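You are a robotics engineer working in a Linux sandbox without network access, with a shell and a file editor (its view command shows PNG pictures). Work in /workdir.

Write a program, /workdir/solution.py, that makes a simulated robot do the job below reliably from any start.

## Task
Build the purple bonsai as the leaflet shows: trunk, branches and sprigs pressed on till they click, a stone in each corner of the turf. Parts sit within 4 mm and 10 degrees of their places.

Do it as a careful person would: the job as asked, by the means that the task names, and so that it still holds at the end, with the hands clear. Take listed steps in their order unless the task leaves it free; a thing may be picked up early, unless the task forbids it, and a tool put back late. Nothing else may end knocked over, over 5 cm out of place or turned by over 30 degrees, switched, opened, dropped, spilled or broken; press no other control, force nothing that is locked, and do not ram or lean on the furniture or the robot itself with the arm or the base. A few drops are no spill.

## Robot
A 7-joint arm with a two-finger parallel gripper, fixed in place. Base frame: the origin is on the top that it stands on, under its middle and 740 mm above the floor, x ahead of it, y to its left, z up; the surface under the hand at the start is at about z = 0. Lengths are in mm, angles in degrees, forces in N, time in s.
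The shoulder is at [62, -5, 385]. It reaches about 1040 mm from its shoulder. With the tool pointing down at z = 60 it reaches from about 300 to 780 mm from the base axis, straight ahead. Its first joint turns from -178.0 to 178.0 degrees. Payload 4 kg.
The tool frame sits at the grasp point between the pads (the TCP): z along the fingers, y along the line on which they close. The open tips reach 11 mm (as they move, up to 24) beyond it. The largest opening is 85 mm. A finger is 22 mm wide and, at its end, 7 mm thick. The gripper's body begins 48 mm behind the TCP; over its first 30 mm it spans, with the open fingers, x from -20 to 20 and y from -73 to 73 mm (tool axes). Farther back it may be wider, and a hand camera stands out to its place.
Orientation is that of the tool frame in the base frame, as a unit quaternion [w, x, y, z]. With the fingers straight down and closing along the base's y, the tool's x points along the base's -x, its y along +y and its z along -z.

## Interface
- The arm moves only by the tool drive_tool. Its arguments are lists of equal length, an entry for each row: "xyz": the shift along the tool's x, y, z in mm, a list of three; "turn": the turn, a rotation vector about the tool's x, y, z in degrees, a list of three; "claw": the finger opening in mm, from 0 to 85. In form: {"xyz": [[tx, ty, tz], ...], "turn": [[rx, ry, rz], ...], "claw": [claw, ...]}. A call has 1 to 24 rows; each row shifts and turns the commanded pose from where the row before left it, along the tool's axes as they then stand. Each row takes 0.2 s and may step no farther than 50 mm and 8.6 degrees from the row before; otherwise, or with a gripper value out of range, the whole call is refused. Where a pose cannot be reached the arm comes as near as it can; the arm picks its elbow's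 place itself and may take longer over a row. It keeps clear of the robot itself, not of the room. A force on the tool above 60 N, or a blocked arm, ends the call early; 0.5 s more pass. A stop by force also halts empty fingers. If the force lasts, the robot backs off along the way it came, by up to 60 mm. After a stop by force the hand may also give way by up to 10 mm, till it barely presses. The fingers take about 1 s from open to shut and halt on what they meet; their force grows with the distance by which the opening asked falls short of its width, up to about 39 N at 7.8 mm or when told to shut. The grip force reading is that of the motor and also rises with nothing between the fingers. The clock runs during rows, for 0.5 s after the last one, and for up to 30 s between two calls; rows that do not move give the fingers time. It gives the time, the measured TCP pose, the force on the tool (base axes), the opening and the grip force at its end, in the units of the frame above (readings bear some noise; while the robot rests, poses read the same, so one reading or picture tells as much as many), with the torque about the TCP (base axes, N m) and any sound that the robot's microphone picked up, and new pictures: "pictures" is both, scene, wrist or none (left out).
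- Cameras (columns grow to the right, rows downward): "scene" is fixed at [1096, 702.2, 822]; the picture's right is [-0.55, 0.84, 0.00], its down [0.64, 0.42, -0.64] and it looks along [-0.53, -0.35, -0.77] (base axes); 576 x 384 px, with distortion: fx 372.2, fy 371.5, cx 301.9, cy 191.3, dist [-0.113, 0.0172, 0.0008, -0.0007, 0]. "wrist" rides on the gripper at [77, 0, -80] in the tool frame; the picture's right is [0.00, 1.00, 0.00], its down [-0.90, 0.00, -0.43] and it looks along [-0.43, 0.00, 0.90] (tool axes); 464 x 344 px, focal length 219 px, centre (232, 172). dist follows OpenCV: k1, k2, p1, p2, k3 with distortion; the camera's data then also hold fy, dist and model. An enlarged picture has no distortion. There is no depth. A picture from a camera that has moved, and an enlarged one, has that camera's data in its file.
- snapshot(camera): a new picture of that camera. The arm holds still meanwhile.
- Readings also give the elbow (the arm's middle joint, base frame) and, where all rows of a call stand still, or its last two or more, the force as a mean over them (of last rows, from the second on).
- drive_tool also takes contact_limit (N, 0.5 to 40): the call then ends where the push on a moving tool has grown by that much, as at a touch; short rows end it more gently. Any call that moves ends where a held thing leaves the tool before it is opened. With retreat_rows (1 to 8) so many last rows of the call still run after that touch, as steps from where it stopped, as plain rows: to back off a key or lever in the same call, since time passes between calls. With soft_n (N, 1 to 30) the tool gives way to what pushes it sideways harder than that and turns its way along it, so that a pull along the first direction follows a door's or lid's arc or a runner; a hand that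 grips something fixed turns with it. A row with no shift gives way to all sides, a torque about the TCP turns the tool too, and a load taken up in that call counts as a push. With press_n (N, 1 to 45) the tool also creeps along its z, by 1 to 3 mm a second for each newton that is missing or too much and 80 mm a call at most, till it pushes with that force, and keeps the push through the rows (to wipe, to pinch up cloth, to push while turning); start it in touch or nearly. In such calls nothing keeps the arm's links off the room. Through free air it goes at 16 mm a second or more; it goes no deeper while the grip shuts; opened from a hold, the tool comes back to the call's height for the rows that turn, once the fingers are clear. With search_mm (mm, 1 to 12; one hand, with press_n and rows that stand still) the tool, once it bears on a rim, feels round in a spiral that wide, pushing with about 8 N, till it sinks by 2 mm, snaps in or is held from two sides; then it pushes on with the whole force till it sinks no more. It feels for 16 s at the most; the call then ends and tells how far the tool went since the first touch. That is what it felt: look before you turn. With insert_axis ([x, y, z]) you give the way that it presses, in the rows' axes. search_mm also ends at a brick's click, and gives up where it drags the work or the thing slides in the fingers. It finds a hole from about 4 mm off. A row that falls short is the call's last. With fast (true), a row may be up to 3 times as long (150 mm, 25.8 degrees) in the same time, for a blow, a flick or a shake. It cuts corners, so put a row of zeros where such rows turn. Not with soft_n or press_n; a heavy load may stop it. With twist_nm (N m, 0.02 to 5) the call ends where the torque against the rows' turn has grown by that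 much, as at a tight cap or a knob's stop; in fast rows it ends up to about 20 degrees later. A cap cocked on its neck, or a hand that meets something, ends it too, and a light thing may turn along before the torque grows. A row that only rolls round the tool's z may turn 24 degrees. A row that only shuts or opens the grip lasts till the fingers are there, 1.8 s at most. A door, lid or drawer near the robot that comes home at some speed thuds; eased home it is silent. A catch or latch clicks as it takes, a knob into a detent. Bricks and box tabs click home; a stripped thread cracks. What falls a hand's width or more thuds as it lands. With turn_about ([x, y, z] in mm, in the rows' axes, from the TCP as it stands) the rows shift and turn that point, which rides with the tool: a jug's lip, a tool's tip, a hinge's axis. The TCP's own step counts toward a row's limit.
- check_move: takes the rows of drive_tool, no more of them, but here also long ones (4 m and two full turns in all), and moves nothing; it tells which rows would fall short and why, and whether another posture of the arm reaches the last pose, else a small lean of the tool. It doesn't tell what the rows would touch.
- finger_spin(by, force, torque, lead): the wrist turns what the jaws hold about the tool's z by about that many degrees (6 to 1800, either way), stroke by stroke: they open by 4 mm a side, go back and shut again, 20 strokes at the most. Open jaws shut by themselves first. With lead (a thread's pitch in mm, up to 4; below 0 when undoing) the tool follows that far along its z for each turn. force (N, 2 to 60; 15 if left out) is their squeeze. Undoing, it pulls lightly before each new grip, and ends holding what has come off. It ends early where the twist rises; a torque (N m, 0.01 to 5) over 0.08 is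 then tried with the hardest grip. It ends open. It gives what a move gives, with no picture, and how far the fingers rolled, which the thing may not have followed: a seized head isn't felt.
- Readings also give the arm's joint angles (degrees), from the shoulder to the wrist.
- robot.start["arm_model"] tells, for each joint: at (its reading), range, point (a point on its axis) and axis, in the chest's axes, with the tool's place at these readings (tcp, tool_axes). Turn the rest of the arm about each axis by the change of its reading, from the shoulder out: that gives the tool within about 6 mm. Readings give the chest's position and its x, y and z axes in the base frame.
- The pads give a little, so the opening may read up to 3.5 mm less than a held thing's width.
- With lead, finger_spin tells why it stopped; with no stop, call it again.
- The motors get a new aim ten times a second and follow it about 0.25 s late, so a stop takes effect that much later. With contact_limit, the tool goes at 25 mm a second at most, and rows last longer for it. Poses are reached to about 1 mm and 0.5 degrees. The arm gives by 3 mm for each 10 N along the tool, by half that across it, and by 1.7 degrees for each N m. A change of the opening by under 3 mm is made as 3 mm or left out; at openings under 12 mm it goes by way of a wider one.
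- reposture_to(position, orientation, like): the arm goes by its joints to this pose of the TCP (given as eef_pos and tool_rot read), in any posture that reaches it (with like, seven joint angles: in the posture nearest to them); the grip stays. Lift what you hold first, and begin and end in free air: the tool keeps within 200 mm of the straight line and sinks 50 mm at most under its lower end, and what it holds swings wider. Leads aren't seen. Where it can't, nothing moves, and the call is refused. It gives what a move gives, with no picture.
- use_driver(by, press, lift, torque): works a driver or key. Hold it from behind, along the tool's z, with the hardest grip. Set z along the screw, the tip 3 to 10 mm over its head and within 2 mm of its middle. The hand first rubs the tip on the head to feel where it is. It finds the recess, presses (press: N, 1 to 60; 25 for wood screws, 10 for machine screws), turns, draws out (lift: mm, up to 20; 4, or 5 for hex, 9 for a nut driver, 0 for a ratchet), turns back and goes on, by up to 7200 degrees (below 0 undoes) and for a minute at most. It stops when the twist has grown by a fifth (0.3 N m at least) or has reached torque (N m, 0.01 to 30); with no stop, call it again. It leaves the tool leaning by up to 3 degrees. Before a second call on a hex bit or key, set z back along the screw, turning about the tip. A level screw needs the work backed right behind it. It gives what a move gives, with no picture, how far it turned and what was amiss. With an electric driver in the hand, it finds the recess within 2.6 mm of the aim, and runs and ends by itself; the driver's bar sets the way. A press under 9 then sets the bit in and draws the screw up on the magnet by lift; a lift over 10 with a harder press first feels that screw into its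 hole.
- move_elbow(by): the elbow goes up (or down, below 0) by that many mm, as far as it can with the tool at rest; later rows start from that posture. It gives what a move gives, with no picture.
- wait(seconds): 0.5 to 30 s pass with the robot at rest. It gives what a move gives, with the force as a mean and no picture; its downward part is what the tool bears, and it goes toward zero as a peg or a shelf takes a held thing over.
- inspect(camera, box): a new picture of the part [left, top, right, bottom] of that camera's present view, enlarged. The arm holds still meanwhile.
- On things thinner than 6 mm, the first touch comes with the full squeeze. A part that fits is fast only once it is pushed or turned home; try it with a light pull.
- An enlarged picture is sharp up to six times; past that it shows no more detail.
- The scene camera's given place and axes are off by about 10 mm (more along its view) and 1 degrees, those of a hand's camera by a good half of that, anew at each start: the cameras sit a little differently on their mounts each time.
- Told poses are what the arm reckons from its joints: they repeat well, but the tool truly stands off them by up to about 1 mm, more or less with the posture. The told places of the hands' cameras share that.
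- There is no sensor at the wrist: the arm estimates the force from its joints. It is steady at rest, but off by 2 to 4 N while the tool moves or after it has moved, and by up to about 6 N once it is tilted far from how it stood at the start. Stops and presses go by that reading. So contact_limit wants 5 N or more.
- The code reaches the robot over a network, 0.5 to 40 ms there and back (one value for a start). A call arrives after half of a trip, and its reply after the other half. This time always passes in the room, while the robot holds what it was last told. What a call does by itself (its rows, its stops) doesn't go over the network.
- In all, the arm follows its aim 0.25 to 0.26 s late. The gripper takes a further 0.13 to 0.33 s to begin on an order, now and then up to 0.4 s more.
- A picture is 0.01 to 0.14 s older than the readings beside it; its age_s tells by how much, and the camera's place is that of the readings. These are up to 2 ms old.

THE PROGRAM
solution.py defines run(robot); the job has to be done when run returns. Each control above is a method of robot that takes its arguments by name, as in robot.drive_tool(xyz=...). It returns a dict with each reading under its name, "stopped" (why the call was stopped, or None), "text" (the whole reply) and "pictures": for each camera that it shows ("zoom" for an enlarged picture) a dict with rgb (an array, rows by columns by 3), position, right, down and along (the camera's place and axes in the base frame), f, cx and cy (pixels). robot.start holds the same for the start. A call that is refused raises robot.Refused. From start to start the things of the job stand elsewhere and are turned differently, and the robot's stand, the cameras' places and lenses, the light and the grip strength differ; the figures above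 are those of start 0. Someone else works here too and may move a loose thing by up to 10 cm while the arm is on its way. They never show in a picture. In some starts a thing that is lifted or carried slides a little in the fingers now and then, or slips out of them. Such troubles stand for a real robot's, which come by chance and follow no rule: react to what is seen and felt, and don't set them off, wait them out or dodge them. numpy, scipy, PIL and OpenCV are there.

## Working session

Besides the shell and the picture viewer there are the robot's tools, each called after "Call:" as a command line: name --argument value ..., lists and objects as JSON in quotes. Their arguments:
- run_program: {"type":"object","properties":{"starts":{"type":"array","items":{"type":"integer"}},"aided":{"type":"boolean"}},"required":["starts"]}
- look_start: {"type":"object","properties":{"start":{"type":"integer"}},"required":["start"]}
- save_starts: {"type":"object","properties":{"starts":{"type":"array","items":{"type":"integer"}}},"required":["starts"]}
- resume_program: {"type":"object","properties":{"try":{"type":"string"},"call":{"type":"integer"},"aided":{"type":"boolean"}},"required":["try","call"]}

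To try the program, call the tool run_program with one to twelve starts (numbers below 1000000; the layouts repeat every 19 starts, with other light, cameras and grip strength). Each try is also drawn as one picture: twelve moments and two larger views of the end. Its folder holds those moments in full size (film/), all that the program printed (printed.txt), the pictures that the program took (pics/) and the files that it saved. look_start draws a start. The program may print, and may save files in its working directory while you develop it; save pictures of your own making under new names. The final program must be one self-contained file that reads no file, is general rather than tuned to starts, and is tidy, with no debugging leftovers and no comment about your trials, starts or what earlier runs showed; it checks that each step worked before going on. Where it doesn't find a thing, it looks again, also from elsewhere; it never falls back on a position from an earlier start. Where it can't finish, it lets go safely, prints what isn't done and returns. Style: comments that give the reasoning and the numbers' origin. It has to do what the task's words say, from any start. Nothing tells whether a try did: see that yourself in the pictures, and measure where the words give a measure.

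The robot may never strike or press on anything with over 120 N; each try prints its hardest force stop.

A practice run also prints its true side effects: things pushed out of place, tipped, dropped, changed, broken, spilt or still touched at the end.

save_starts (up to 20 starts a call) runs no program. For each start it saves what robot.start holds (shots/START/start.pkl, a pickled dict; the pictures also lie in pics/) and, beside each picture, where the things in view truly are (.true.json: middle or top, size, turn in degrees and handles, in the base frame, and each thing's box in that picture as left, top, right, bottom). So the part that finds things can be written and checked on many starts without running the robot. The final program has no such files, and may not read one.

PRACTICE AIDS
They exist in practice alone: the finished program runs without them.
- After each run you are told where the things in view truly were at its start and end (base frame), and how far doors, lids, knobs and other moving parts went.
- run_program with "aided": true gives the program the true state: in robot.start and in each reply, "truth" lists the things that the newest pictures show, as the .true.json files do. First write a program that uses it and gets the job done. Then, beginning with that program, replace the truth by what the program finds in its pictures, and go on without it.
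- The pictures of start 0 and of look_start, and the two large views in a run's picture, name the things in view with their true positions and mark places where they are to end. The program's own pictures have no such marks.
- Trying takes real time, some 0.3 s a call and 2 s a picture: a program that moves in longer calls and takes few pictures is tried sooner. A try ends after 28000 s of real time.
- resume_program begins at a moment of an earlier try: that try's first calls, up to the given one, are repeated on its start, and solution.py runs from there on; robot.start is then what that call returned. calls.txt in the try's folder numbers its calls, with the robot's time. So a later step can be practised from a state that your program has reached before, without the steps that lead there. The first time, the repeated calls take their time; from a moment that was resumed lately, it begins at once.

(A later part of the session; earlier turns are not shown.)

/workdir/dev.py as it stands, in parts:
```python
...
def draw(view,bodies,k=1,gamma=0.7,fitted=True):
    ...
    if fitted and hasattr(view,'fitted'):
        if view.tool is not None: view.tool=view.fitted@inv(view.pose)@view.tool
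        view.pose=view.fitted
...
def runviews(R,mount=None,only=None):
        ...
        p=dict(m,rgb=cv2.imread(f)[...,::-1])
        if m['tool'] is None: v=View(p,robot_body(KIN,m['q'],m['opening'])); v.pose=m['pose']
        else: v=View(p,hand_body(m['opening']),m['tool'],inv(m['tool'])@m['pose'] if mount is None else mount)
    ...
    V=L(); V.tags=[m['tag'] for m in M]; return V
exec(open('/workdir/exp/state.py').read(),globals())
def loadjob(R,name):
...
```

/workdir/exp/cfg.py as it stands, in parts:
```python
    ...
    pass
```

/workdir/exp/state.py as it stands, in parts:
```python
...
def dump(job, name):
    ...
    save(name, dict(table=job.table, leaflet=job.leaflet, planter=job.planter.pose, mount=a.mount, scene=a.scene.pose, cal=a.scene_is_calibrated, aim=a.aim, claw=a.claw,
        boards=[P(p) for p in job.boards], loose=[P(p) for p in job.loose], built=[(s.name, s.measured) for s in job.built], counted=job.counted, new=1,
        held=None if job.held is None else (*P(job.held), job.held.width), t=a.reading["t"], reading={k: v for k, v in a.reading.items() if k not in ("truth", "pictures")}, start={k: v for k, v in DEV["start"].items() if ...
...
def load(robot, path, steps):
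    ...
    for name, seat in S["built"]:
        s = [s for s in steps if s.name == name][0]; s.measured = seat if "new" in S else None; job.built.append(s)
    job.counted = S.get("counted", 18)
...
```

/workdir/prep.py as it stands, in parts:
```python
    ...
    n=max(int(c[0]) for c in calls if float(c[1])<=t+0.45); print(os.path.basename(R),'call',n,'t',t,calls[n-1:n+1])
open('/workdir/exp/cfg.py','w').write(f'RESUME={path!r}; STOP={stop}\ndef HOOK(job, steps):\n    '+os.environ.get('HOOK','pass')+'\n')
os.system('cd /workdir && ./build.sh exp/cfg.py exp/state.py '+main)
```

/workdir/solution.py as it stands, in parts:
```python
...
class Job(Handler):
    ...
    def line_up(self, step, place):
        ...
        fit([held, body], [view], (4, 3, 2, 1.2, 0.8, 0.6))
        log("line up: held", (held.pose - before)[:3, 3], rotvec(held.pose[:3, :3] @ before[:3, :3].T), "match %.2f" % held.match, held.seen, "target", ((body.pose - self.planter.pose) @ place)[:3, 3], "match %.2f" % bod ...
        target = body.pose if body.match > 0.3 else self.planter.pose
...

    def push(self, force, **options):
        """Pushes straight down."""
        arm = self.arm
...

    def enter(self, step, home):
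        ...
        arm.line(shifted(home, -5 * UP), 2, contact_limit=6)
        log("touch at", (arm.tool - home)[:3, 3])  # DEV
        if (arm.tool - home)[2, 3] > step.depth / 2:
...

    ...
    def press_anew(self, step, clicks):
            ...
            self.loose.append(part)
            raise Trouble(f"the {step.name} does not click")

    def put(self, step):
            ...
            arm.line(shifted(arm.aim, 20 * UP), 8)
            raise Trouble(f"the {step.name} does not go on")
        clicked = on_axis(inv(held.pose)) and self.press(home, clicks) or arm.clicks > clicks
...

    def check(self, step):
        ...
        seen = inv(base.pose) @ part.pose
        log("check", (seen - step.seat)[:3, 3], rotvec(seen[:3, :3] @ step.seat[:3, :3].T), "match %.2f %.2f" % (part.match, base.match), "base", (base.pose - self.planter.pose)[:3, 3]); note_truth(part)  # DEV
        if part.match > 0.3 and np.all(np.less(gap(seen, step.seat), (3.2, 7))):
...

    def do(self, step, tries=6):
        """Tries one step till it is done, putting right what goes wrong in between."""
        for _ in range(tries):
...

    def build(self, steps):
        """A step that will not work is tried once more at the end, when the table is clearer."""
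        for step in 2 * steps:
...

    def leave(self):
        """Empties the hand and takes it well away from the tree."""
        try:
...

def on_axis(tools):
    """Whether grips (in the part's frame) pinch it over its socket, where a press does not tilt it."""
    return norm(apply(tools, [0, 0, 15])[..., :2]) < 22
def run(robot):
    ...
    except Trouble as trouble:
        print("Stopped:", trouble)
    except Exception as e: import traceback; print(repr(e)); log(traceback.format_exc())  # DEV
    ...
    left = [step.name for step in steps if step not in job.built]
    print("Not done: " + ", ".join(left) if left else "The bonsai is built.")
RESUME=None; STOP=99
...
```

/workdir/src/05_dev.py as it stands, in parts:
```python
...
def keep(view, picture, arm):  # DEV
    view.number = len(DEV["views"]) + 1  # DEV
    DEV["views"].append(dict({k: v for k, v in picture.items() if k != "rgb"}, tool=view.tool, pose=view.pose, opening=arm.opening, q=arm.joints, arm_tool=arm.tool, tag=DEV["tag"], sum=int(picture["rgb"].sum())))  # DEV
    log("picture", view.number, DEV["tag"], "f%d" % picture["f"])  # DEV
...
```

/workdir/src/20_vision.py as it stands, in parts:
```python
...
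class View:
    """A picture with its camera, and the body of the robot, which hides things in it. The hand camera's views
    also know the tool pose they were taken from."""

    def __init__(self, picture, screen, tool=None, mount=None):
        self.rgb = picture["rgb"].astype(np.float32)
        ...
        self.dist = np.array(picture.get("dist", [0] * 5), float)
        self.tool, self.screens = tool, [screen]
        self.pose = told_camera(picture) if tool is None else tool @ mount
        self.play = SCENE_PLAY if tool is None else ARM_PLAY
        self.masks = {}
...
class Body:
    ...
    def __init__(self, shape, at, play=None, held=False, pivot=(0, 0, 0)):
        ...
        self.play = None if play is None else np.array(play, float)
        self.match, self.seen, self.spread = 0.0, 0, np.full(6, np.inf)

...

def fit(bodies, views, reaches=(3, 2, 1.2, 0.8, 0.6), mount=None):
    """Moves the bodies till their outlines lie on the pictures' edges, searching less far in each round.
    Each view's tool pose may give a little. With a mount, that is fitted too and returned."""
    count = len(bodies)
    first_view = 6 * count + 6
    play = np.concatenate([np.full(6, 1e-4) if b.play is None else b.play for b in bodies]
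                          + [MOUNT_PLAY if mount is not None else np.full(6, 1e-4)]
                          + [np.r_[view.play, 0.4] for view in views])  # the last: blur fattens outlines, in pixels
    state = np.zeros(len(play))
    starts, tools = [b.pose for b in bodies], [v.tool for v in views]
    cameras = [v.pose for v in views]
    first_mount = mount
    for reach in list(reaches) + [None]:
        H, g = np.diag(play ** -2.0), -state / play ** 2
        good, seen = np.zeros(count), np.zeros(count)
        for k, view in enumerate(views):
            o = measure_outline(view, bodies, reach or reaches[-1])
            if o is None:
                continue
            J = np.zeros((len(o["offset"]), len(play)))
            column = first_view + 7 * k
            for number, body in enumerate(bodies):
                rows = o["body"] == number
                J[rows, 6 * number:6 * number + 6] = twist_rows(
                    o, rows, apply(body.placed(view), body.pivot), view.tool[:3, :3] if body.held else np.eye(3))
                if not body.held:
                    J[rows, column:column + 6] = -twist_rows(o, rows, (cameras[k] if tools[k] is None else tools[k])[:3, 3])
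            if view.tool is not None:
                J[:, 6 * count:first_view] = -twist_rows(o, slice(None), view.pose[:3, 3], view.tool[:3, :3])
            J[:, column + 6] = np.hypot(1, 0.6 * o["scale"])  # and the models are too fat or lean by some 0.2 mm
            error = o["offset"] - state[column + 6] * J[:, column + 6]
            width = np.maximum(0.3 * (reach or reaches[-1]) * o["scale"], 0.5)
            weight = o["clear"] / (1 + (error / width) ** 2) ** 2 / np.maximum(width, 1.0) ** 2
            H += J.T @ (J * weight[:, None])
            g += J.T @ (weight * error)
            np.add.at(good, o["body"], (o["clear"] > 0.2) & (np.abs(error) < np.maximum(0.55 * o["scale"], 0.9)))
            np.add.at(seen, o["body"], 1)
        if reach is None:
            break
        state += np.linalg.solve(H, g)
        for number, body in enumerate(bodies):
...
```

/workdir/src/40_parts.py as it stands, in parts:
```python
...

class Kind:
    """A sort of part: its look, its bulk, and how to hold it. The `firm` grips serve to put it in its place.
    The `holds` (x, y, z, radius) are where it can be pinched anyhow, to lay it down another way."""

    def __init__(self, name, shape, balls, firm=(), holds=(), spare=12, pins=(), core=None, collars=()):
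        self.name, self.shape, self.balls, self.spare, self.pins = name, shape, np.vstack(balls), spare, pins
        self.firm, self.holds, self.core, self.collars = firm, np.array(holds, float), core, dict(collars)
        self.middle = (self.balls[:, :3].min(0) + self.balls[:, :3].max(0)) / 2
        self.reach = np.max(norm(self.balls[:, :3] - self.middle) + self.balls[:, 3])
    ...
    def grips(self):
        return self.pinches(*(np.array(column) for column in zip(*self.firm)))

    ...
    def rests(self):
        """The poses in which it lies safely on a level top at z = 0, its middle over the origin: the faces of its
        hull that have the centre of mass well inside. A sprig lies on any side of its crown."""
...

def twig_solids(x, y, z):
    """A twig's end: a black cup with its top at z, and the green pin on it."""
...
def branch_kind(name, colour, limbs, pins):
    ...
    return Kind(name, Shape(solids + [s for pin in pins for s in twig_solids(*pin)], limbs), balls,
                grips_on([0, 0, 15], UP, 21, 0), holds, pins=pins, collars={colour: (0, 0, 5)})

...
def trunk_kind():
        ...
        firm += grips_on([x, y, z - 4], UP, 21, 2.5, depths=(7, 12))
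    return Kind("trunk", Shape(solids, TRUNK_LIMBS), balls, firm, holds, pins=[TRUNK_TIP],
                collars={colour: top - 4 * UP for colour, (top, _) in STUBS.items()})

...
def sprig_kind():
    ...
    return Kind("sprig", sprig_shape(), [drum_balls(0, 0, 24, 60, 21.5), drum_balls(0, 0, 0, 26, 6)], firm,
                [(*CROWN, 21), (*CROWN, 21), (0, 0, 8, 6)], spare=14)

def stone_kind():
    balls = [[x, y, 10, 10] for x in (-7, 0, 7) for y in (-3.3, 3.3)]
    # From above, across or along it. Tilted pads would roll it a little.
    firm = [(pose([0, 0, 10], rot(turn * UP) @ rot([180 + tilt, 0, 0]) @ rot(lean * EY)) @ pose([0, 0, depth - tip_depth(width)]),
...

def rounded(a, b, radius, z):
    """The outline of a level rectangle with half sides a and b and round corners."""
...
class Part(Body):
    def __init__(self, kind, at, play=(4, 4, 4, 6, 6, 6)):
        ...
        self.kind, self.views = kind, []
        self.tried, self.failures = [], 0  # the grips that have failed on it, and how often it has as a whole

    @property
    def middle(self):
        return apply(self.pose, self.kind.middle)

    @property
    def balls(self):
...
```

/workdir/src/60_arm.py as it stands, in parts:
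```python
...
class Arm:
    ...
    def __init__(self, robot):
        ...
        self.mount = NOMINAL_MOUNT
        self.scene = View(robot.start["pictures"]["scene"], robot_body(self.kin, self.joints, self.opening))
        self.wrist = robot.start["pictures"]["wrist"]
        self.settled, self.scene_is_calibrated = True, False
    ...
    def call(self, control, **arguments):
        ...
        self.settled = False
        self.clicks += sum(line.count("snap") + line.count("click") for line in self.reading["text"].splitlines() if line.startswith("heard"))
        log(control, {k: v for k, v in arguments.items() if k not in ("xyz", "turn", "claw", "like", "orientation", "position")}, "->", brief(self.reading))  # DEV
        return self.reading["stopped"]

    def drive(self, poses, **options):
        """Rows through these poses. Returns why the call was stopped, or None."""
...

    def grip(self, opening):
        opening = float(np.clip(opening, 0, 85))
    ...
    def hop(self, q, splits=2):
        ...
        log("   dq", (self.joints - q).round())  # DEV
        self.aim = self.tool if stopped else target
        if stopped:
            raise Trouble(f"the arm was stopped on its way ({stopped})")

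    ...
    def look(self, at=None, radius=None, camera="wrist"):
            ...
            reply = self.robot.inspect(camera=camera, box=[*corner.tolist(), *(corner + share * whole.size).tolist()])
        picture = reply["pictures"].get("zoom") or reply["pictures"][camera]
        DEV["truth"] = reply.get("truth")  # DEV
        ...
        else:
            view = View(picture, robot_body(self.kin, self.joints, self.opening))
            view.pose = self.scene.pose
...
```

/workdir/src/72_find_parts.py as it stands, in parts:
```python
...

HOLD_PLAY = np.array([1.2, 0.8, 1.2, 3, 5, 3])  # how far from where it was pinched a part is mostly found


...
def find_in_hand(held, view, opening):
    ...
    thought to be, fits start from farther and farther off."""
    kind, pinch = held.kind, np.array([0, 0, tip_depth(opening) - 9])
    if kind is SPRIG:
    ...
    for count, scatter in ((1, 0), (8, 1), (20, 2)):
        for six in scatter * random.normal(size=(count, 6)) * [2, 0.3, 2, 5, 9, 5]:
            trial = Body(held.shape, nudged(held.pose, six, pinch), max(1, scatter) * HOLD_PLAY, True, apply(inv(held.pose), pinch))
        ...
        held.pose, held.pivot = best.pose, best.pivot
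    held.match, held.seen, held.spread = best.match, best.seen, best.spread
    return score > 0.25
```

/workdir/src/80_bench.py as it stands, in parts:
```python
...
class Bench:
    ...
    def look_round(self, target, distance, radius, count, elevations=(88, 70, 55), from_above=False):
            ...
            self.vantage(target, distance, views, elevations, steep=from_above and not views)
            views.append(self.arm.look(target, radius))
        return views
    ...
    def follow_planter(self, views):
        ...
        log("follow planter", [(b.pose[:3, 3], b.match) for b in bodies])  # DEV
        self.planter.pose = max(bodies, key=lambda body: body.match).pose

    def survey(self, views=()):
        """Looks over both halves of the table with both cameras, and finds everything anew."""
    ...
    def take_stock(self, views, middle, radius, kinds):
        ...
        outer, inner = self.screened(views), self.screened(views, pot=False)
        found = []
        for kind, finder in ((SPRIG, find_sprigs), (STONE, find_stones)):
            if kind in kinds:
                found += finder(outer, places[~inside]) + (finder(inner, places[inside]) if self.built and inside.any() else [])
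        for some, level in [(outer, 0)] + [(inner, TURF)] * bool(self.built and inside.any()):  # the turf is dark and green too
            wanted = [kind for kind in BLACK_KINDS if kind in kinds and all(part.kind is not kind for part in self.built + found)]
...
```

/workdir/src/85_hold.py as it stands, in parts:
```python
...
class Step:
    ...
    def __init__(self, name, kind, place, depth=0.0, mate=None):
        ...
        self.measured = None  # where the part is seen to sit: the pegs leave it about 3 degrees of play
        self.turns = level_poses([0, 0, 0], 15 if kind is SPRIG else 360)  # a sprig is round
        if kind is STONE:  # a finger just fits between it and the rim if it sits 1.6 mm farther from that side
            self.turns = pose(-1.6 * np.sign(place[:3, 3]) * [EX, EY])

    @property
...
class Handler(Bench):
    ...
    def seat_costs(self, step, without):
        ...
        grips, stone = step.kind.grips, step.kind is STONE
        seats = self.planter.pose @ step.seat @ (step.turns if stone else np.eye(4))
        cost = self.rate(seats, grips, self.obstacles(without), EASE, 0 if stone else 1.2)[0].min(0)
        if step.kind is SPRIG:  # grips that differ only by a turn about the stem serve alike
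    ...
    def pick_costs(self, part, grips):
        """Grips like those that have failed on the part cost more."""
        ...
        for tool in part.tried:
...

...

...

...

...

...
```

```bash
cd /workdir; cp -r src /tmp/src_023; python - <<'E'
import re
def sub(path, old, new, count=1):
    s=open(path).read(); assert s.count(old)>=1, (path, old); open(path,'w').write(s.replace(old,new) if count==0 else s.replace(old,new,count))
V='src/20_vision.py'
sub(V,'''    """A picture with its camera, and the body of the robot, which hides things in it. The hand camera's views
    also know the tool pose they were taken from."""

    def __init__(self, picture, screen, tool=None, mount=None):''','''    """A picture with its camera, the tool's pose at the time, and the body of the robot, which hides things in it.
    The scene camera has no mount on the hand."""

    def __init__(self, picture, screen, tool, mount=None):''')
sub(V,'''        self.tool, self.screens = tool, [screen]
        self.pose = told_camera(picture) if tool is None else tool @ mount
        self.play = SCENE_PLAY if tool is None else ARM_PLAY''','''        self.tool, self.screens, self.fixed = tool, [screen], mount is None
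        self.pose = told_camera(picture) if self.fixed else tool @ mount
        self.play = SCENE_PLAY if self.fixed else ARM_PLAY''')
sub(V,'''        self.match, self.seen, self.spread = 0.0, 0, np.full(6, np.inf)''','''        self.focus = np.inf  # only the outline within this distance of the pivot counts
        self.match, self.seen, self.seen_in = 0.0, 0, []''')
s=open(V).read(); a=s.index('def fit(bodies')
s=s[:a]+'''def fit(bodies, views, reaches=(3, 2, 1.2, 0.8, 0.6), mount=None):
    """Moves the bodies till their outlines lie on the pictures' edges, searching less far in each round.
    Each view's camera may give a little. With a mount, that is fitted too and returned."""
    count = len(bodies)
    first_view = 6 * count + 6
    # Blur fattens a view's outlines by some 0.4 pixels, and a grip makes a sprig's stem look up to 0.6 mm leaner.
    play = np.concatenate([np.full(6, 1e-4) if b.play is None else b.play for b in bodies]
                          + [MOUNT_PLAY if mount is not None else np.full(6, 1e-4)]
                          + [np.r_[view.play, 0.4, 0.6] for view in views])
    state = np.zeros(len(play))
    starts, tools = [b.pose for b in bodies], [v.tool for v in views]
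    cameras = [v.pose for v in views]
    first_mount = mount
    for reach in list(reaches) + [None]:
        H, g = np.diag(play ** -2.0), -state / play ** 2
        good, seen = np.zeros((2, len(views), count))
        for k, view in enumerate(views):
            o = measure_outline(view, bodies, reach or reaches[-1])
            if o is None:
                continue
            J = np.zeros((len(o["offset"]), len(play)))
            column, counts = first_view + 8 * k, np.ones(len(J), bool)
            for number, body in enumerate(bodies):
                rows, pivot = o["body"] == number, apply(body.placed(view), body.pivot)
                counts[rows] = norm(o["point"][rows] - pivot) < body.focus
                J[rows, 6 * number:6 * number + 6] = twist_rows(o, rows, pivot, view.tool[:3, :3] if body.held else np.eye(3))
                if view.fixed or not body.held:
                    J[rows, column:column + 6] = -twist_rows(o, rows, (cameras[k] if view.fixed else tools[k])[:3, 3])
                J[rows, column + 7] = body.held * o["lilac"][rows] * o["scale"][rows]
            if not view.fixed:
                J[:, 6 * count:first_view] = -twist_rows(o, slice(None), view.pose[:3, 3], view.tool[:3, :3])
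            J[:, column + 6] = np.hypot(1, 0.6 * o["scale"])  # the models too are fat or lean, by some 0.2 mm
            error = o["offset"] - J[:, column + 6:column + 8] @ state[column + 6:column + 8]
            width = np.maximum(0.3 * (reach or reaches[-1]) * o["scale"], 0.5)
            weight = counts * o["clear"] / (1 + (error / width) ** 2) ** 2 / np.maximum(width, 1.0) ** 2
            H += J.T @ (J * weight[:, None])
            g += J.T @ (weight * error)
            np.add.at(good[k], o["body"], counts & (o["clear"] > 0.2) & (np.abs(error) < np.maximum(0.55 * o["scale"], 0.9)))
            np.add.at(seen[k], o["body"], counts)
        if reach is None:
            break
        state += np.linalg.solve(H, g)
        for number, body in enumerate(bodies):
            body.pose = nudged(starts[number], state[6 * number:6 * number + 6], apply(starts[number], body.pivot))
        if mount is not None:
            mount = nudged(first_mount, state[6 * count:first_view])
        for k, view in enumerate(views):
            give = state[first_view + 8 * k:]
            if view.fixed:
                view.pose = nudged(cameras[k], give)
            else:
                view.tool = nudged(tools[k], give)
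                view.pose = view.tool @ (inv(tools[k]) @ cameras[k] if mount is None else mount)
    for number, body in enumerate(bodies):
        body.seen, body.seen_in = int(seen[:, number].sum()), good[:, number].astype(int)
        body.match = good[:, number].sum() / max(body.seen, 1)
    DEV["H"] = H  # DEV
    for view, tool, camera in zip(views, tools, cameras):
        view.fitted = view.pose
        view.tool, view.pose = tool, camera if mount is None or view.fixed else tool @ mount
    return mount


'''
open(V,'w').write(s)
A='src/60_arm.py'
sub(A,'robot_body(self.kin, self.joints, self.opening))\n        self.wrist','robot_body(self.kin, self.joints, self.opening), self.tool)\n        self.wrist')
sub(A,'view = View(picture, robot_body(self.kin, self.joints, self.opening))','view = View(picture, robot_body(self.kin, self.joints, self.opening), self.tool)')
sub(A,'''        self.clicks += sum(line.count("snap") + line.count("click") for line in self.reading["text"].splitlines() if line.startswith("heard"))
''','''        self.listen(self.reading)
''')
sub(A,'''    def drive(self, poses''','''    def listen(self, reply):
        heard = [line for line in reply["text"].splitlines() if line.startswith("heard")]
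        self.clicks += sum(line.count("snap") + line.count("click") for line in heard)

    def drive(self, poses''')
sub(A,'''        picture = reply["pictures"]''','''        self.listen(reply)
        picture = reply["pictures"]''')
sub('src/72_find_parts.py','held.match, held.seen, held.spread = best.match, best.seen, best.spread','held.match, held.seen = best.match, best.seen')
sub('src/05_dev.py','tool=view.tool, pose','tool=None if view.fixed else view.tool, pose')
sub('dev.py',"v=View(p,robot_body(KIN,m['q'],m['opening']))","v=View(p,robot_body(KIN,m['q'],m['opening']),m['arm_tool'])",0)
sub('dev.py',"if view.tool is not None: view.tool=view.fitted","if not view.fixed: view.tool=view.fitted")
E
grep -n "spread" src/*.py | grep -v spread_out | head; cat tmp/stock.py | head -30
```

```text
src/85_hold.py:279:    """Indices of finite costs: the best, and an even spread of the rest for variety."""
# cached stock of the surveyed layouts
import sys; sys.path.insert(0,'/workdir'); sys.path.insert(0,'/workdir/tmp')
from t9 import *
import dev
KINDS = {k.name: k for k in (PLANTER, STONE, SPRIG, *BLACK_KINDS, *BOARDS)}
def stock(n):
    job=Job(FakeRobot(pickle.load(open(f'/workdir/shots/{n}/start.pkl','rb')))); f=f'/workdir/tmp/stock{n}.pkl'
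    if not os.path.exists(f):
        B,V,d=prep(n); V=[copy(v) for v in V]
        for v in V: v.screens=v.screens[:1]; v.masks={}
        job.arm.mount=B['mount']
        job.table,job.leaflet,job.surveyed=B['table'],B['leaflet'],True; job.planter=Part(PLANTER,B['planter'])
        near=[v for v in V if v.tag=='near']+[v for v in V if v.tool is None][3:4]; far=[v for v in V if v.tag=='far']+[v for v in V if v.tool is None][1:2]
        job.boards=[find_board(k,job.screened(s),apply(job.table,block(side*np.arange(100,550,20),np.arange(100,450,20),[0]))) for k,s,side in zip(BOARDS,(near,far),(1,-1))]
        job.take_stock([v for v in V if v.tag=='cal']+near+far,apply(job.table,[0,300,0]),800,(SPRIG,STONE,*BLACK_KINDS))
        P=lambda p:(p.kind.name,p.pose)
        pickle.dump(dict(mount=B['mount'],table=job.table,leaflet=job.leaflet,planter=job.planter.pose,boards=[P(p) for p in job.boards],loose=[P(p) for p in job.loose]),open(f,'wb'))
    S=pickle.load(open(f,'rb')); job.arm.mount=S['mount']; job.table,job.leaflet,job.surveyed=S['table'],S['leaflet'],True; job.planter=Part(PLANTER,S['planter'])
    job.boards=[Part(KINDS[k],T) for k,T in S['boards']]; job.loose=[Part(KINDS[k],T) for k,T in S['loose']]
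    return job
if __name__=='__main__':
    for n in SURV: stock(n)
```

```bash
cd /workdir; cat > tmp/ed.py <<'E'
def sub(path, old, new, count=1):
    path=[p for p in __import__('glob').glob('/workdir/src/'+path+'*')][0] if path[0].isdigit() else path
    s=open(path).read(); assert s.count(old)>=1, (path, old); assert count==0 or s.count(old)==1,(path,'twice',old); open(path,'w').write(s.replace(old,new))
def between(path, first, last, new):
    path=[p for p in __import__('glob').glob('/workdir/src/'+path+'*')][0] if path[0].isdigit() else path
    s=open(path).read(); a=s.index(first); b=s.index(last,a) if last else len(s); open(path,'w').write(s[:a]+new+s[b:])
E
cat > tmp/e1.py <<'E'
from ed import *
sub('40','''class Kind:
    """A sort of part: its look, its bulk, and how to hold it. The `firm` grips serve to put it in its place.
    The `holds` (x, y, z, radius) are where it can be pinched anyhow, to lay it down another way."""

    def __init__(self, name, shape, balls, firm=(), holds=(), spare=12, pins=(), core=None, collars=()):
        self.name, self.shape, self.balls, self.spare, self.pins = name, shape, np.vstack(balls), spare, pins
        self.firm, self.holds, self.core, self.collars = firm, np.array(holds, float), core, dict(collars)
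''','''def presses_on(top, width, turns, leans):
    """Ways to set the fingertips' lowest edge on a level face, with what stands on it (so wide) between them."""
    return [(pose(top, rot(turn * UP) @ rot(180 * EX) @ rot(lean * EY)) @ pose([11 * np.sign(lean), 0, -tip_depth(width)]),
             width, abs(lean) / 15) for turn in turns for lean in leans]


def columns(rows):
    return dict(zip(("tool", "width", "cost"), map(np.array, zip(*rows))))


class Kind:
    """A sort of part: its look, its bulk, and how to hold it. The `firm` grips serve to put it in its place, the
    `presses` to push it home from above. The `holds` (x, y, z, radius) are where it can be pinched anyhow, to lay
    it down another way."""

    def __init__(self, name, shape, balls, firm=(), holds=(), presses=(), spare=12, pins=(), core=None, collars=()):
        self.name, self.shape, self.balls, self.spare, self.pins = name, shape, np.vstack(balls), spare, pins
        self.firm, self.presses, self.holds = columns(firm), columns(presses), np.array(holds, float)
        self.core, self.collars = core, dict(collars)
''')
sub('40','return self.pinches(*(np.array(column) for column in zip(*self.firm)))','return self.pinches(*self.firm.values())')
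between('40','''        """The poses in which it lies safely''','''def twig_solids''','''        """The poses in which it lies on a level top at z = 0, its middle over the origin, and which of them are shaky.
        They are the faces of its hull that have the centre of mass inside. A sprig lies on any side of its crown."""
        if self is STONE:
            return np.eye(4)[None], np.zeros(1, bool)
        if self is SPRIG:
            return pose([-30, 0, 21.5], rot(90 * EY) @ axis_turns(UP, ALL_ROUND[::2])), np.zeros(12, bool)
        corners = np.vstack([corners for _, corners in self.shape.pieces(np.array([1e4, 0, 0]))])
        centre = np.average(self.balls[:, :3], 0, self.balls[:, 3] ** 2)
        faces_down = []
        for plane in ConvexHull(corners).equations:
            T = pose(axes=frame_zy(-plane[:3], unit([0.31, 0.83, 0.47])).T)
            points = apply(T, corners - centre)
            feet = points[points[:, 2] < points[:, 2].min() + 0.5, :2]
            inside = -ConvexHull(feet, qhull_options="QJ").equations[:, 2].max() if len(feet) > 3 else 0
            if inside > 3 and -points[:, 2].min() < 42:
                faces_down.append((inside, shifted(T, np.r_[-apply(T, self.middle)[:2], -apply(T, corners)[:, 2].min()])))
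        rests = []
        for inside, T in sorted(faces_down, key=lambda face: -face[0]):
            if all(angle_between(T[2, :3], other[2, :3]) > 20 for other, _ in rests):
                rests.append((T, inside < 7))  # on less it may roll off the socket's round edge
        return tuple(map(np.array, zip(*rests)))


''')
sub('40','''                grips_on([0, 0, 15], UP, 21, 0), holds, pins=pins, collars={colour: (0, 0, 5)})''','''                grips_on([0, 0, 15], UP, 21, 0), holds, presses_on([0, 0, 25], 13, (0, 180), (-24, -12, 0, 12, 24)),
                pins=pins, collars={colour: (0, 0, 5)})''')
sub('40','''    return Kind("trunk", Shape(solids, TRUNK_LIMBS), balls, firm, holds, pins=[TRUNK_TIP],
                collars''','''    return Kind("trunk", Shape(solids, TRUNK_LIMBS), balls, firm, holds, presses_on(TRUNK_TIP, 5, ALL_ROUND, (-15, 0, 15)),
                pins=[TRUNK_TIP], collars''')
sub('40','''(0, 0, 8, 6)], spare=14)''','''(0, 0, 8, 6)], presses_on([0, 0, 60], 0, ALL_ROUND, (-40, -20, 0, 20, 40)), spare=14)''')
between('40','''    # From above, across or along it.''','''def rounded''','''    # From above, across or along it, as tilted pads would roll it. In a corner of the turf the rim keeps the
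    # fingertips above its middle, where its sides are still nearly upright.
    firm = [(pose([0, 0, 10], rot(turn * UP) @ rot(180 * EX) @ rot(lean * EY)) @ pose([0, 0, depth - abs(lean) / 15 - tip_depth(width)]),
             width, 0.7 * (turn % 180 > 0) + abs(lean) / 30 + cost)
            for turn, width in ((0, 27), (90, 35), (180, 27), (270, 35)) for lean in (-30, -15, 0, 15, 30)
            for depth, cost in ((3.5, 0), (1, 4), (-1.5, 6.5))]
    return Kind("stone", Shape([("stone", STONE_CORNERS)]), [balls], firm, [(0, 0, 10, 13.5)], spare=9)


''')
sub('40','''        self.tried, self.failures = [], 0  # the grips that have failed on it, and how often it has as a whole
''','''        self.tried, self.failures = [], 0  # the grips that have failed on it, and how often it has as a whole

    @property
    def on_peg(self):
        """Whether it stands upright on a board."""
        return self.kind is not STONE and self.pose[2, 2] > 0.99 and abs(self.pose[2, 3] - BOARD_TOP) < 5
''')

# ---- arm
sub('60','''    def grip(self, opening):''','''    def ease(self):
        """After a push the arm is still wound up; it gives 1.5 to 3 mm for each 10 N."""
        for _ in range(4):
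            if self.force[2] > 6:
                self.drive([shifted(self.aim, 0.17 * self.force[2] * UP)] * 2)

    def grip(self, opening):''')
sub('60','''        if stopped:
            raise Trouble(f"the arm was stopped on its way ({stopped})")''','''        if stopped or gap(self.tool, target)[0] > 10:
            self.aim = self.tool
            raise Trouble(f"the arm was stopped on its way ({stopped or 'it met something'})")''')
sub('60','''        self.aim = self.tool if stopped else target
''','''        self.aim = target
''')

# ---- bench
sub('80','''if self.built and inside.any() else [])''','''if turf_too else [])''')
sub('80','''        found = []
        for kind, finder''','''        found, turf_too = [], bool(self.counted and inside.any())  # it is bare at first
        for kind, finder''')
sub('80','''[(inner, TURF)] * bool(self.built and inside.any()):''','''[(inner, TURF)] * turf_too:''')
sub('80','''    def survey(self, views=()):''','''    def watch_planter(self):
        """Someone may have moved the planter, or the hand may have dragged it. The scene camera tells."""
        DEV["tag"] = "watch"  # DEV
        middle, body = apply(self.planter.pose, [0, 0, 100]), self.assembly((4, 4, 0.3, 0.05, 0.05, 2))
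        fit([body], [self.arm.look(middle, 170, "scene")], (7, 5, 3, 2, 1.2, 0.8))
        log("watch", (body.pose - self.planter.pose)[:3, 3], "%.1f" % gap(body.pose, self.planter.pose)[1], "match %.2f" % body.match, body.seen)  # DEV
        if body.seen > 40 and (body.match < 0.3 or np.any(np.greater(gap(body.pose, self.planter.pose), (4, 2)))):
            self.follow_planter([self.arm.look(middle, 300, "scene")])
            self.follow_planter(self.look_round(apply(self.planter.pose, [0, 0, 100]), 330, 160, 2))

    def survey(self, views=()):''')
sub('80','''        self.planter.pose = max(bodies, key=lambda body: body.match).pose''','''        best = max(bodies, key=lambda body: body.match)
        if best.match > 0.3:
            self.planter.pose = best.pose''')
sub('80','''            views.append(self.arm.look(target, radius))''','''            views.append(self.arm.look(target, radius).behind([self.held] if self.held else []))''')

# ---- hold
sub('85','''        self.turns = level_poses([0, 0, 0], 15 if kind is SPRIG else 360)  # a sprig is round
        if kind is STONE:  # a finger just fits between it and the rim if it sits 1.6 mm farther from that side
            self.turns = pose(-1.6 * np.sign(place[:3, 3]) * [EX, EY])
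''','''        self.fast = kind is STONE  # whether it needs no more pressing
        # The ways to leave it there: a sprig is round, and the rim keeps the fingers from setting a stone quite down.
        self.ways = level_poses([0, 0, 0], 15 if kind is SPRIG else 360)
        if kind is STONE:
            self.ways = pose(np.outer(np.arange(1, 9), UP))
''')
sub('85','''        seats = self.planter.pose @ step.seat @ (step.turns if stone else np.eye(4))
        cost = self.rate(seats, grips, self.obstacles(without), EASE, 0 if stone else 1.2)[0].min(0)''','''        seat = self.planter.pose @ step.seat @ (step.ways[-1] if stone else np.eye(4))
        cost = self.rate(seat, grips, self.obstacles(without), EASE)[0][0]''')
sub('85','''        cost, q = self.rate(part.pose, grips, self.obstacles(part), part.kind.spare)''','''        cost, q = self.rate(part.pose, grips, self.obstacles(part), part.kind.spare, 0 if part.kind is STONE else 1.2)''')
between('85','''    def spread_out''','''    def locate''','''    def spread_out(self, kind, rests, costs, obstacles):
        """These ways for a part to lie, turned every way on the free spots, and their costs."""
        rests = level_poses(self.free_spots(obstacles), 30)[:, None] @ rests
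        costs, rests = np.broadcast_to(costs, rests.shape[:2]).ravel(), rests.reshape(-1, 4, 4)
        free = obstacles.load_gap(shifted(rests, 9 * UP), kind.balls) > 6
        return rests[free], costs[free]

    def plan_rests(self, part, seat_cost, obstacles):
        """Poses to lay a part down in, each with the cost of getting it from there to its place. A shaky one
        is hardly worth a try once the part has had to be taken up again."""
        kind, finals = part.kind, some_best(seat_cost, 60)
        rests, risk = self.spread_out(kind, kind.rests[0], kind.rests[1] * 5.0 * part.failures, obstacles)
        if not len(rests) or not len(finals):
            raise Trouble(f"no way to turn the {kind.name} over")
        onward = (self.rate(rests, subset(kind.grips, finals), obstacles, kind.spare)[0] + seat_cost[finals]).min(1)
        return rests, np.minimum(onward, 25) + risk  # a poor rest may still lead to a better one

''')
sub('85','''        rests, onward = self.plan_rests(part.kind, seat_cost, obstacles)
        loose = loose_grips(self.kin, obstacles, part)
        grips = {key: np.concatenate([part.kind.grips[key], loose[key]]) for key in loose}
''','''        rests, onward = self.plan_rests(part, seat_cost, obstacles)
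        grips = part.kind.grips
        if not part.on_peg:  # pinched anyhow, it would jam there and take the board along
            grips = {key: np.concatenate([grips[key], column]) for key, column in loose_grips(self.kin, obstacles, part).items()}
''')
sub('85','''            part.failures += 1  # this stays on its record only if it is left lying
''','''            part.failures += 1  # this counts against it for as long as it is not in its place
''')
sub('85','''                self.held.held, self.held.width = True, self.width_held(kind)
''','''                self.held.held, self.held.width, self.held.failures = True, self.width_held(kind), part.failures
''')
between('85','''    def bring(self''','''    def let_go''','''    def bring(self, goals, extra=0.0, watched=False):
        """Carries the held part over the best of these goals, and returns that. If it is to be watched there, the
        robot had better not stand in the scene camera's way."""
        held, obstacles = self.held, self.obstacles()
        tools = goals @ inv(held.pose)
        cost, q = rate_grips(self.kin, obstacles, tools, np.full(len(tools), held.width), EASE, self.arm.joints, -1.5)
        cost += extra
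        if watched:
            sight = Obstacles(obstacles.blocks[:1], [chain_balls([(*goals[0, :3, 3], 0), (*self.arm.scene.pose[:3, 3], 0)], 10)])
            cost += 4 * np.minimum(short_of(np.minimum(sight.hand_gap(tools, held.width), sight.arm_gap(self.kin, q)), 12), 1)
        log("bring", np.sort(cost)[:4], np.argmin(cost))  # DEV
        for k in np.argsort(cost)[:6]:
            if np.isfinite(cost[k]) and self.travel(q[k], shifted(tools[k], LIFT * UP), obstacles):
                return goals[k]
        raise Trouble(f"no way to carry the {held.kind.name} there")

''')
between('85','''        anyhow = self.spread_out''','''        self.let_go()

    def recover''','''        anyhow, risk = self.spread_out(kind, np.array([hanging, *kind.rests[0]]), np.r_[6, 3 * kind.rests[1]], self.obstacles())
        rest = self.bring(np.array([*rests, *anyhow]), np.r_[onward, 40 + risk])
        at = rest @ inv(held.pose)
        for _ in range(3):  # the force reading jumps as the arm sets off, and may stop it in mid air
            if not arm.line(shifted(at, -2 * UP), 3, contact_limit=6) or (arm.tool - at)[2, 3] < 3 or not self.holding():
                break
        if not self.holding():
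            raise Trouble(f"the {kind.name} has slipped out of the fingers")
        log("laid down at", (arm.tool - at)[:3, 3], rest[:3, 3], rest[:3, 2], "tilt %.0f" % angle_between(rest[:3, 2], UP))  # DEV
        self.loose.append(Part(kind, arm.tool @ held.pose))
        self.loose[-1].failures = held.failures
''')
E
python tmp/e1.py && cat > src/90_job.py <<'E'
# ---------------------------------------------------------------- building

PART_COUNT = 18
PATIENCE = 30  # how many mishaps are put right before the job is given up
# Where to try a part that bears on its peg's end: along the hand camera's line of sight, in which it judges
# worst, and across it. A pin finds its socket from about 1.4 mm off.
HOPS = [(0, 0), (2, 0), (-2, 0), (0, 1.8), (0, -1.8), (4, 0), (-4, 0)]


class Job(Handler):
    mishaps = 0

    def line_up(self, step, place):
        """Brings the held part 8 mm over its peg and measures both: the hand camera sees finely across its line of
        sight, the scene camera makes up for the rest. Returns the tool pose at which the part is home."""
        arm, held, height = self.arm, self.held, step.depth + 8
        arm.glide(shifted(self.planter.pose @ place @ inv(held.pose), height * UP), 8)
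        DEV["tag"] = "lineup"  # DEV
        radius = {SPRIG: 30, STONE: 70}.get(step.kind, 60)
        views = [arm.look(apply(self.planter.pose @ place, [0, 0, height]), radius, camera) for camera in ("wrist", "scene")]
        before = held.pose  # DEV
        save("lineup%d" % views[0].number, dict(held=held.pose, pivot=held.pivot, planter=self.planter.pose, place=place, step=step.name, built=[(s.name, s.measured) for s in self.built], opening=arm.opening, truth=DEV.get("truth")))  # DEV
        target = self.measure_mates(place, views, radius)
        log("line up: held", (held.pose - before)[:3, 3], rotvec(held.pose[:3, :3] @ before[:3, :3].T), "match %.2f" % held.match, held.seen_in, "target", ((target.pose - self.planter.pose) @ place)[:3, 3], "match %.2f" % target.match, target.seen_in, "pic", views[0].number); note_truth(held, arm.tool)  # DEV
        return (target.pose if target.match > 0.3 else self.planter.pose) @ place @ inv(held.pose)

    def measure_mates(self, place, views, radius):
        """Fits the held part and the tree: first as a whole, then only round the place, as each joint has some play."""
        held, scene = self.held, views[1]
        target = self.assembly((2, 2, 0.7, 0.2, 0.2, 0.7), place[:3, 3])
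        fit([target], [view.behind([held]) for view in views[:1]], (5, 3, 2, 1.2))
        registered = scene.behind([held])
        registered.play = 2 * SCENE_PLAY
        fit([Body(target.shape, target.pose)], [registered], (6, 4, 2.5, 1.5, 1))
        scene.pose, scene.play = registered.fitted, SCENE_PLAY / 2
        target.play, target.focus = 0.6 * target.play, radius
        held.play = hold_play(held.kind)
        fit([held, target], views, (6, 5, 4, 3, 2, 1.2, 0.8, 0.6))
        return target

    def push(self, force):
        """Pushes straight down."""
        arm = self.arm
        arm.drive([arm.aim] * 4, press_n=force, insert_axis=(-arm.aim[2, :3]).tolist())

    def enter(self, step, home):
        """Lowers the held part over its peg, and tells whether it has gone on. While it bears on the peg's end, it is
        lifted and tried a little aside: feeling round would drag the planter or tip the part in the fingers."""
        arm = self.arm
        ahead = unit((apply(home, self.held.pose[:3, 3]) - apply(home, arm.mount[:3, 3])) * [1, 1, 0])
        heights = np.r_[step.depth + np.arange(2, -4, -1), np.arange(step.depth - 5, -6, -2)]
        for along, across in HOPS:
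            at = shifted(home, along * ahead + across * np.cross(UP, ahead))
            arm.aim = arm.tool
            arm.glide(shifted(at, (step.depth + 3.5) * UP), 3)
            arm.drive([shifted(at, height * UP) for height in heights], contact_limit=6)
            log("touch at", (arm.tool - home)[:3, 3])  # DEV
            if (arm.tool - home)[2, 3] > step.depth / 3 and self.held is not None and arm.opening > 2.5:
                self.push(7)  # it may only have met the socket's chamfer
                log("pushed to", (arm.tool - home)[:3, 3])  # DEV
            if not self.holding():
                raise Trouble(f"the {step.kind.name} has slipped out of the fingers")
            if (arm.tool - home)[2, 3] < step.depth / 2:
                return (arm.tool - home)[2, 3] > -4  # what sinks past its place has missed
            arm.drive([shifted(arm.aim, 5 * UP)] * 2)
        return False

    def press(self, forces, clicks, travel):
        """Presses harder and harder till a new click is heard, or till the fingers have gone so far that they
        must be sliding, and takes the load off again."""
        arm, floor = self.arm, self.arm.tool[2, 3] - travel
        for force in forces:
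            if arm.clicks == clicks and arm.tool[2, 3] > floor:
                self.push(force)
                log("pressed", force, "%.1f" % (arm.tool[2, 3] - floor - travel))  # DEV
        arm.ease()

    def pin_shows(self, step):
        """A sprig that has slid down beside its pin leaves the green bare."""
        DEV["tag"] = "pin"  # DEV
        pin = apply(self.planter.pose @ step.seat, np.outer((5, 7, 9), UP))
        shown = [self.arm.look(pin[1], 30, camera).probe("green", pin, 2.5).mean() for camera in ("wrist", "scene")]
        log("pin shows", shown)  # DEV
        return max(shown) > 0.2

    def put(self, step):
        """Carries the held part to its place, leaves it there and, if the grip allows, presses it home."""
        arm, held = self.arm, self.held
        self.watch_planter()
        for _ in range(2):  # a part that has slid in the fingers on the way wants another pose of the hand
            before = held.pose
            goal = self.bring(self.planter.pose @ step.seat @ step.ways, 1.2 * step.ways[:, 2, 3], step.kind is not STONE)
            self.measure_held()
            if np.all(np.less(gap(before, held.pose), (4, 6))):
                break
        clicks, place = arm.clicks, inv(self.planter.pose) @ goal
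        for _ in range(3):
            home = self.line_up(step, place)
            if step.kind is STONE:
                arm.aim = arm.tool
                arm.line(home, 2, contact_limit=10)
                log("stone left at", (arm.tool - home)[:3, 3], place[2, 3] - TURF)  # DEV
                break
            entered = self.enter(step, home)
            if entered and on_axis(inv(held.pose)):
                self.press((9, 13, 17, 22, 28), clicks, 3.5)
            step.fast = arm.clicks > clicks
            if step.fast or entered and not (step.kind is SPRIG and self.pin_shows(step)):
                break
            arm.line(shifted(arm.aim, (home[2, 3] + step.depth + 14 - arm.aim[2, 3]) * UP), 4)
            self.measure_held()
        else:
            arm.line(shifted(arm.aim, 20 * UP), 8)
            raise Trouble(f"the {step.name} does not go on")
        self.built.append(step)
        self.let_go()

    def press_from_above(self, step):
        """The pads slide on a smooth part from about 20 N on. Fingertips that stand on it need no friction."""
        arm, presses, clicks = self.arm, step.kind.presses, self.arm.clicks
        width, obstacles = presses["width"][0], self.obstacles()
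        opening = width + 8 * (width > 0)
        tools = shifted(self.planter.pose @ step.seat @ presses["tool"], 5 * UP)
        cost, q = rate_grips(self.kin, obstacles, tools, np.full(len(tools), opening), 0, arm.joints, 0)
        cost += presses["cost"]
        log("presses", np.sort(cost)[:4], np.argmin(cost))  # DEV
        arm.grip(opening)
        for k in np.argsort(cost)[:6]:
            if np.isfinite(cost[k]) and self.travel(q[k], tools[k] @ pose([0, 0, -BACK_OFF]), obstacles):
                break
        else:
            raise Trouble(f"the {step.name} cannot be reached from above")
        arm.glide(tools[k] @ pose([0, 0, -15]), 12)
        arm.line(tools[k], 3, contact_limit=10)
        arm.grip(0)
        self.press((8, 14, 20, 27, 35, 45), clicks, 12)
        step.fast = arm.clicks > clicks
        arm.grip(opening)
        arm.line(tools[k], 4)
        arm.line(tools[k] @ pose([0, 0, -BACK_OFF]), 12)

    def check(self, step):
        """Measures a part against the planter: a stone to see that it is in its place, a trunk or a branch because
        its turn matters for the parts that go on it. What is not there counts as loose again."""
        DEV["tag"] = "after"  # DEV
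        kind, views = step.kind, []
        middle = apply(self.planter.pose @ step.seat, kind.middle)
        for count in range(4):
            self.vantage(middle, 250, views, (88, 70, 55) if kind is not SPRIG else (55, 42, 30), steep=kind is STONE and not views)
            views.append(self.arm.look(middle, kind.reach + 55))
            if count:
                part = Part(kind, self.planter.pose @ step.seat, (3, 3, 0.3, 0.5, 0.5, 8) if kind is STONE else (0.6, 0.6, 0.6, 0.7, 0.7, 2))
                self.built.remove(step)
                part.pivot, base = np.zeros(3), self.assembly((2, 2, 0.3, 0.05, 0.05, 1))
                self.built.append(step)
                fit([part, base], views, (6, 4, 3, 2, 1.2, 0.8, 0.6))
                seen = inv(base.pose) @ part.pose
                log("check", (seen - step.seat)[:3, 3], rotvec(seen[:3, :3] @ step.seat[:3, :3].T), "match %.2f %.2f" % (part.match, base.match), "base", (base.pose - self.planter.pose)[:3, 3]); note_truth(part)  # DEV
                if base.match < 0.3:
                    self.follow_planter(views)
                elif part.match > 0.35:
                    break
        # Of the 4 mm and 10 degrees that are allowed, a little is kept for the error of measuring.
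        if part.match > 0.2 and np.all(np.less(gap(seen, step.seat), (3.2, 7.5))):
            step.measured = step.seat if kind is STONE else seen
        elif kind is STONE or not step.fast:
            self.built.remove(step)
            self.loose.append(part)
            raise Trouble(f"the {step.name} is not in its place")

    def do(self, step, tries=6):
        """Tries one step till it is done, putting right what goes wrong in between."""
        for _ in range(tries):
            try:
                self.recover()
                if step not in self.built:
                    if self.stale or len(self.loose) + len(self.built) < min(self.counted, PART_COUNT):
                        self.survey()
                    self.fetch(step)
                    dump(self, "held%d" % len(self.built))  # DEV
                    self.put(step)
                if not step.fast:
                    dump(self, "set%d" % len(self.built))  # DEV
                    self.press_from_above(step)
                if step.kind is not SPRIG or not step.fast:
                    self.check(step)
                if step.fast:
                    return
                raise Trouble(f"the {step.name} does not click")
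            except Trouble as trouble:
                log("TROUBLE", trouble)  # DEV
                dump(self, "trouble%d" % self.mishaps)  # DEV
                self.mishaps += 1
                if self.mishaps >= PATIENCE:
                    raise

    def build(self, steps):
        """A step that will not work is tried once more at the end, when the table is clearer."""
        for step in 2 * steps:
            if not (step in self.built and step.fast) and (step.mate is None or step.mate in self.built):
                if steps.index(step) > STOP: return  # DEV
                if steps.index(step) in SKIP: continue  # DEV
                log("=====", step.name)  # DEV
                self.do(step)
                dump(self, "done%d" % steps.index(step))  # DEV

    def leave(self):
        """Empties the hand and takes it well away from the tree."""
        try:
            if self.holding():
                self.lay_down()
            self.held = None
            self.vantage(apply(self.planter.pose, [0, 0, 150]), 400)
        except Trouble:
            if self.holding():  # set it down right here
                self.arm.line(shifted(self.arm.aim, -self.arm.aim[2, 3] * UP), contact_limit=5)
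                self.let_go()


def on_axis(tools):
    """Whether grips (in the part's frame) pinch it over its socket, where a press does not tilt it."""
    return norm(apply(tools, [0, 0, 15])[..., :2]) < 22


def run(robot):
    DEV["robot"] = robot; DEV["start"] = robot.start  # DEV
    steps, job = leaflet_steps(), Job(robot) if not RESUME else None  # DEV
    if RESUME: job = load(robot, RESUME, steps)  # DEV
    HOOK(job, steps)  # DEV
    try:
        if not RESUME: job.survey(job.calibrate()); dump(job, "bench")  # DEV
        job.build(steps)
    except Trouble as trouble:
        print("Stopped:", trouble)
    except Exception as e: import traceback; print(repr(e)); log(traceback.format_exc())  # DEV
    save("views", DEV["views"])  # DEV
    if job.planter is not None:
        job.leave()
    left = [step.name for step in steps if not (step in job.built and step.fast)]
    print(len(left), "left,", job.mishaps, "mishaps"); return  # DEV
    print("Not done: " + ", ".join(left) if left else "The bonsai is built.")
E
cat > tmp/e2.py <<'E'
from ed import *
sub('72','''HOLD_PLAY = np.array([1.2, 0.8, 1.2, 3, 5, 3])  # how far from where it was pinched a part is mostly found
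''','''def hold_play(kind):
    """How far from where it was pinched a part is mostly found. A crown rolls, a stone's flat sides keep it level."""
    return np.array({SPRIG: [2, 0.8, 2, 3, 5, 3], STONE: [1, 0.8, 1, 1.5, 2, 5]}.get(kind, [1.2, 0.8, 1.2, 3, 5, 3]), float)
''')
sub('72','kind, pinch = held.kind, np.array([0, 0, tip_depth(opening) - 9])','kind, play, pinch = held.kind, hold_play(held.kind), np.array([0, 0, tip_depth(opening) - 9])')
sub('72','HOLD_PLAY','play',0)
sub('72','random.normal(size=(count, 6)) * [2, 0.3, 2, 5, 9, 5]:','random.normal(size=(count, 6)) * play * [1.5, 0.4, 1.5, 1.7, 1.7, 1.7]:')
sub('85','Part(kind, inv(arm.tool) @ part.pose, HOLD_PLAY)','Part(kind, inv(arm.tool) @ part.pose, hold_play(kind))')
sub('/workdir/exp/state.py','built=[(s.name, s.measured) for s in job.built]','built=[(s.name, s.measured) for s in job.built], slack=[s.name for s in job.built if not s.fast]')
sub('/workdir/exp/state.py','job.built.append(s)','job.built.append(s); s.fast = name not in S.get("slack", ())')
sub('/workdir/prep.py',"STOP={stop}\\n","STOP={stop}; PATIENCE={os.environ.get(\"PAT\",3)}; SKIP={os.environ.get(\"SKIP\",\"()\")}\\n")
E
python tmp/e2.py; ./prep.py - - ; python tmp/r1.py 2>&1 | head -0; cat > tmp/r2.py <<'E'
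from dev import *
for k in BLACK_KINDS: print(k.name,[(round(float(angle_between(T[:3,2],UP))),bool(s)) for T,s in zip(*k.rests)], len(k.grips['cost']))
print(len(STONE.grips['cost']))
E
python tmp/r2.py; cat tmp/t16.py
```

```text
2398 solution.py
trunk [(74, False), (72, False), (89, False)] 1653
long branch [(143, False), (52, False), (47, False), (90, True), (16, True)] 313
short branch [(138, False), (52, False), (50, False), (91, True), (91, True), (17, True)] 286
forked branch [(58, False), (57, False), (128, False), (91, False), (90, True), (24, True)] 234
60
# planning dry run on stored survey data
import sys; sys.path.insert(0,'/workdir/tmp')
from stock import *
for n in [int(a) for a in sys.argv[1:]]:
    job=stock(n); out=[]
    for step in leaflet_steps():
        t0=time.time(); parts=[p for p in job.loose if p.kind is step.kind]
        if not parts: out.append('MISSING'); job.built.append(step); continue
        sc=job.seat_costs(step,parts[0] if len(parts)==1 else None); cs=[job.pick_costs(p,p.kind.grips)[0] for p in parts]
        k=np.argmin([min((c+sc).min(),c.min()+20,60) for c in cs]); c=cs[k]; txt='%s%.0f'%(step.kind.name[:2],(c+sc).min())
        if (c+sc).min()>9:
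            g,tot,q,rests,on=job.plan_detour(parts[k],sc)
            txt='%s[%d:R%.0f]'%(step.kind.name[:2],len(tot),tot.min(initial=np.inf))
            if not len(tot): txt+=str(parts[k].middle.round().astype(int).tolist())
        out.append(txt+('(%.0fs)'%(time.time()-t0) if time.time()-t0>4 else '')); job.loose.remove(parts[k]); job.built.append(step)
    print(n,' '.join(out))
```

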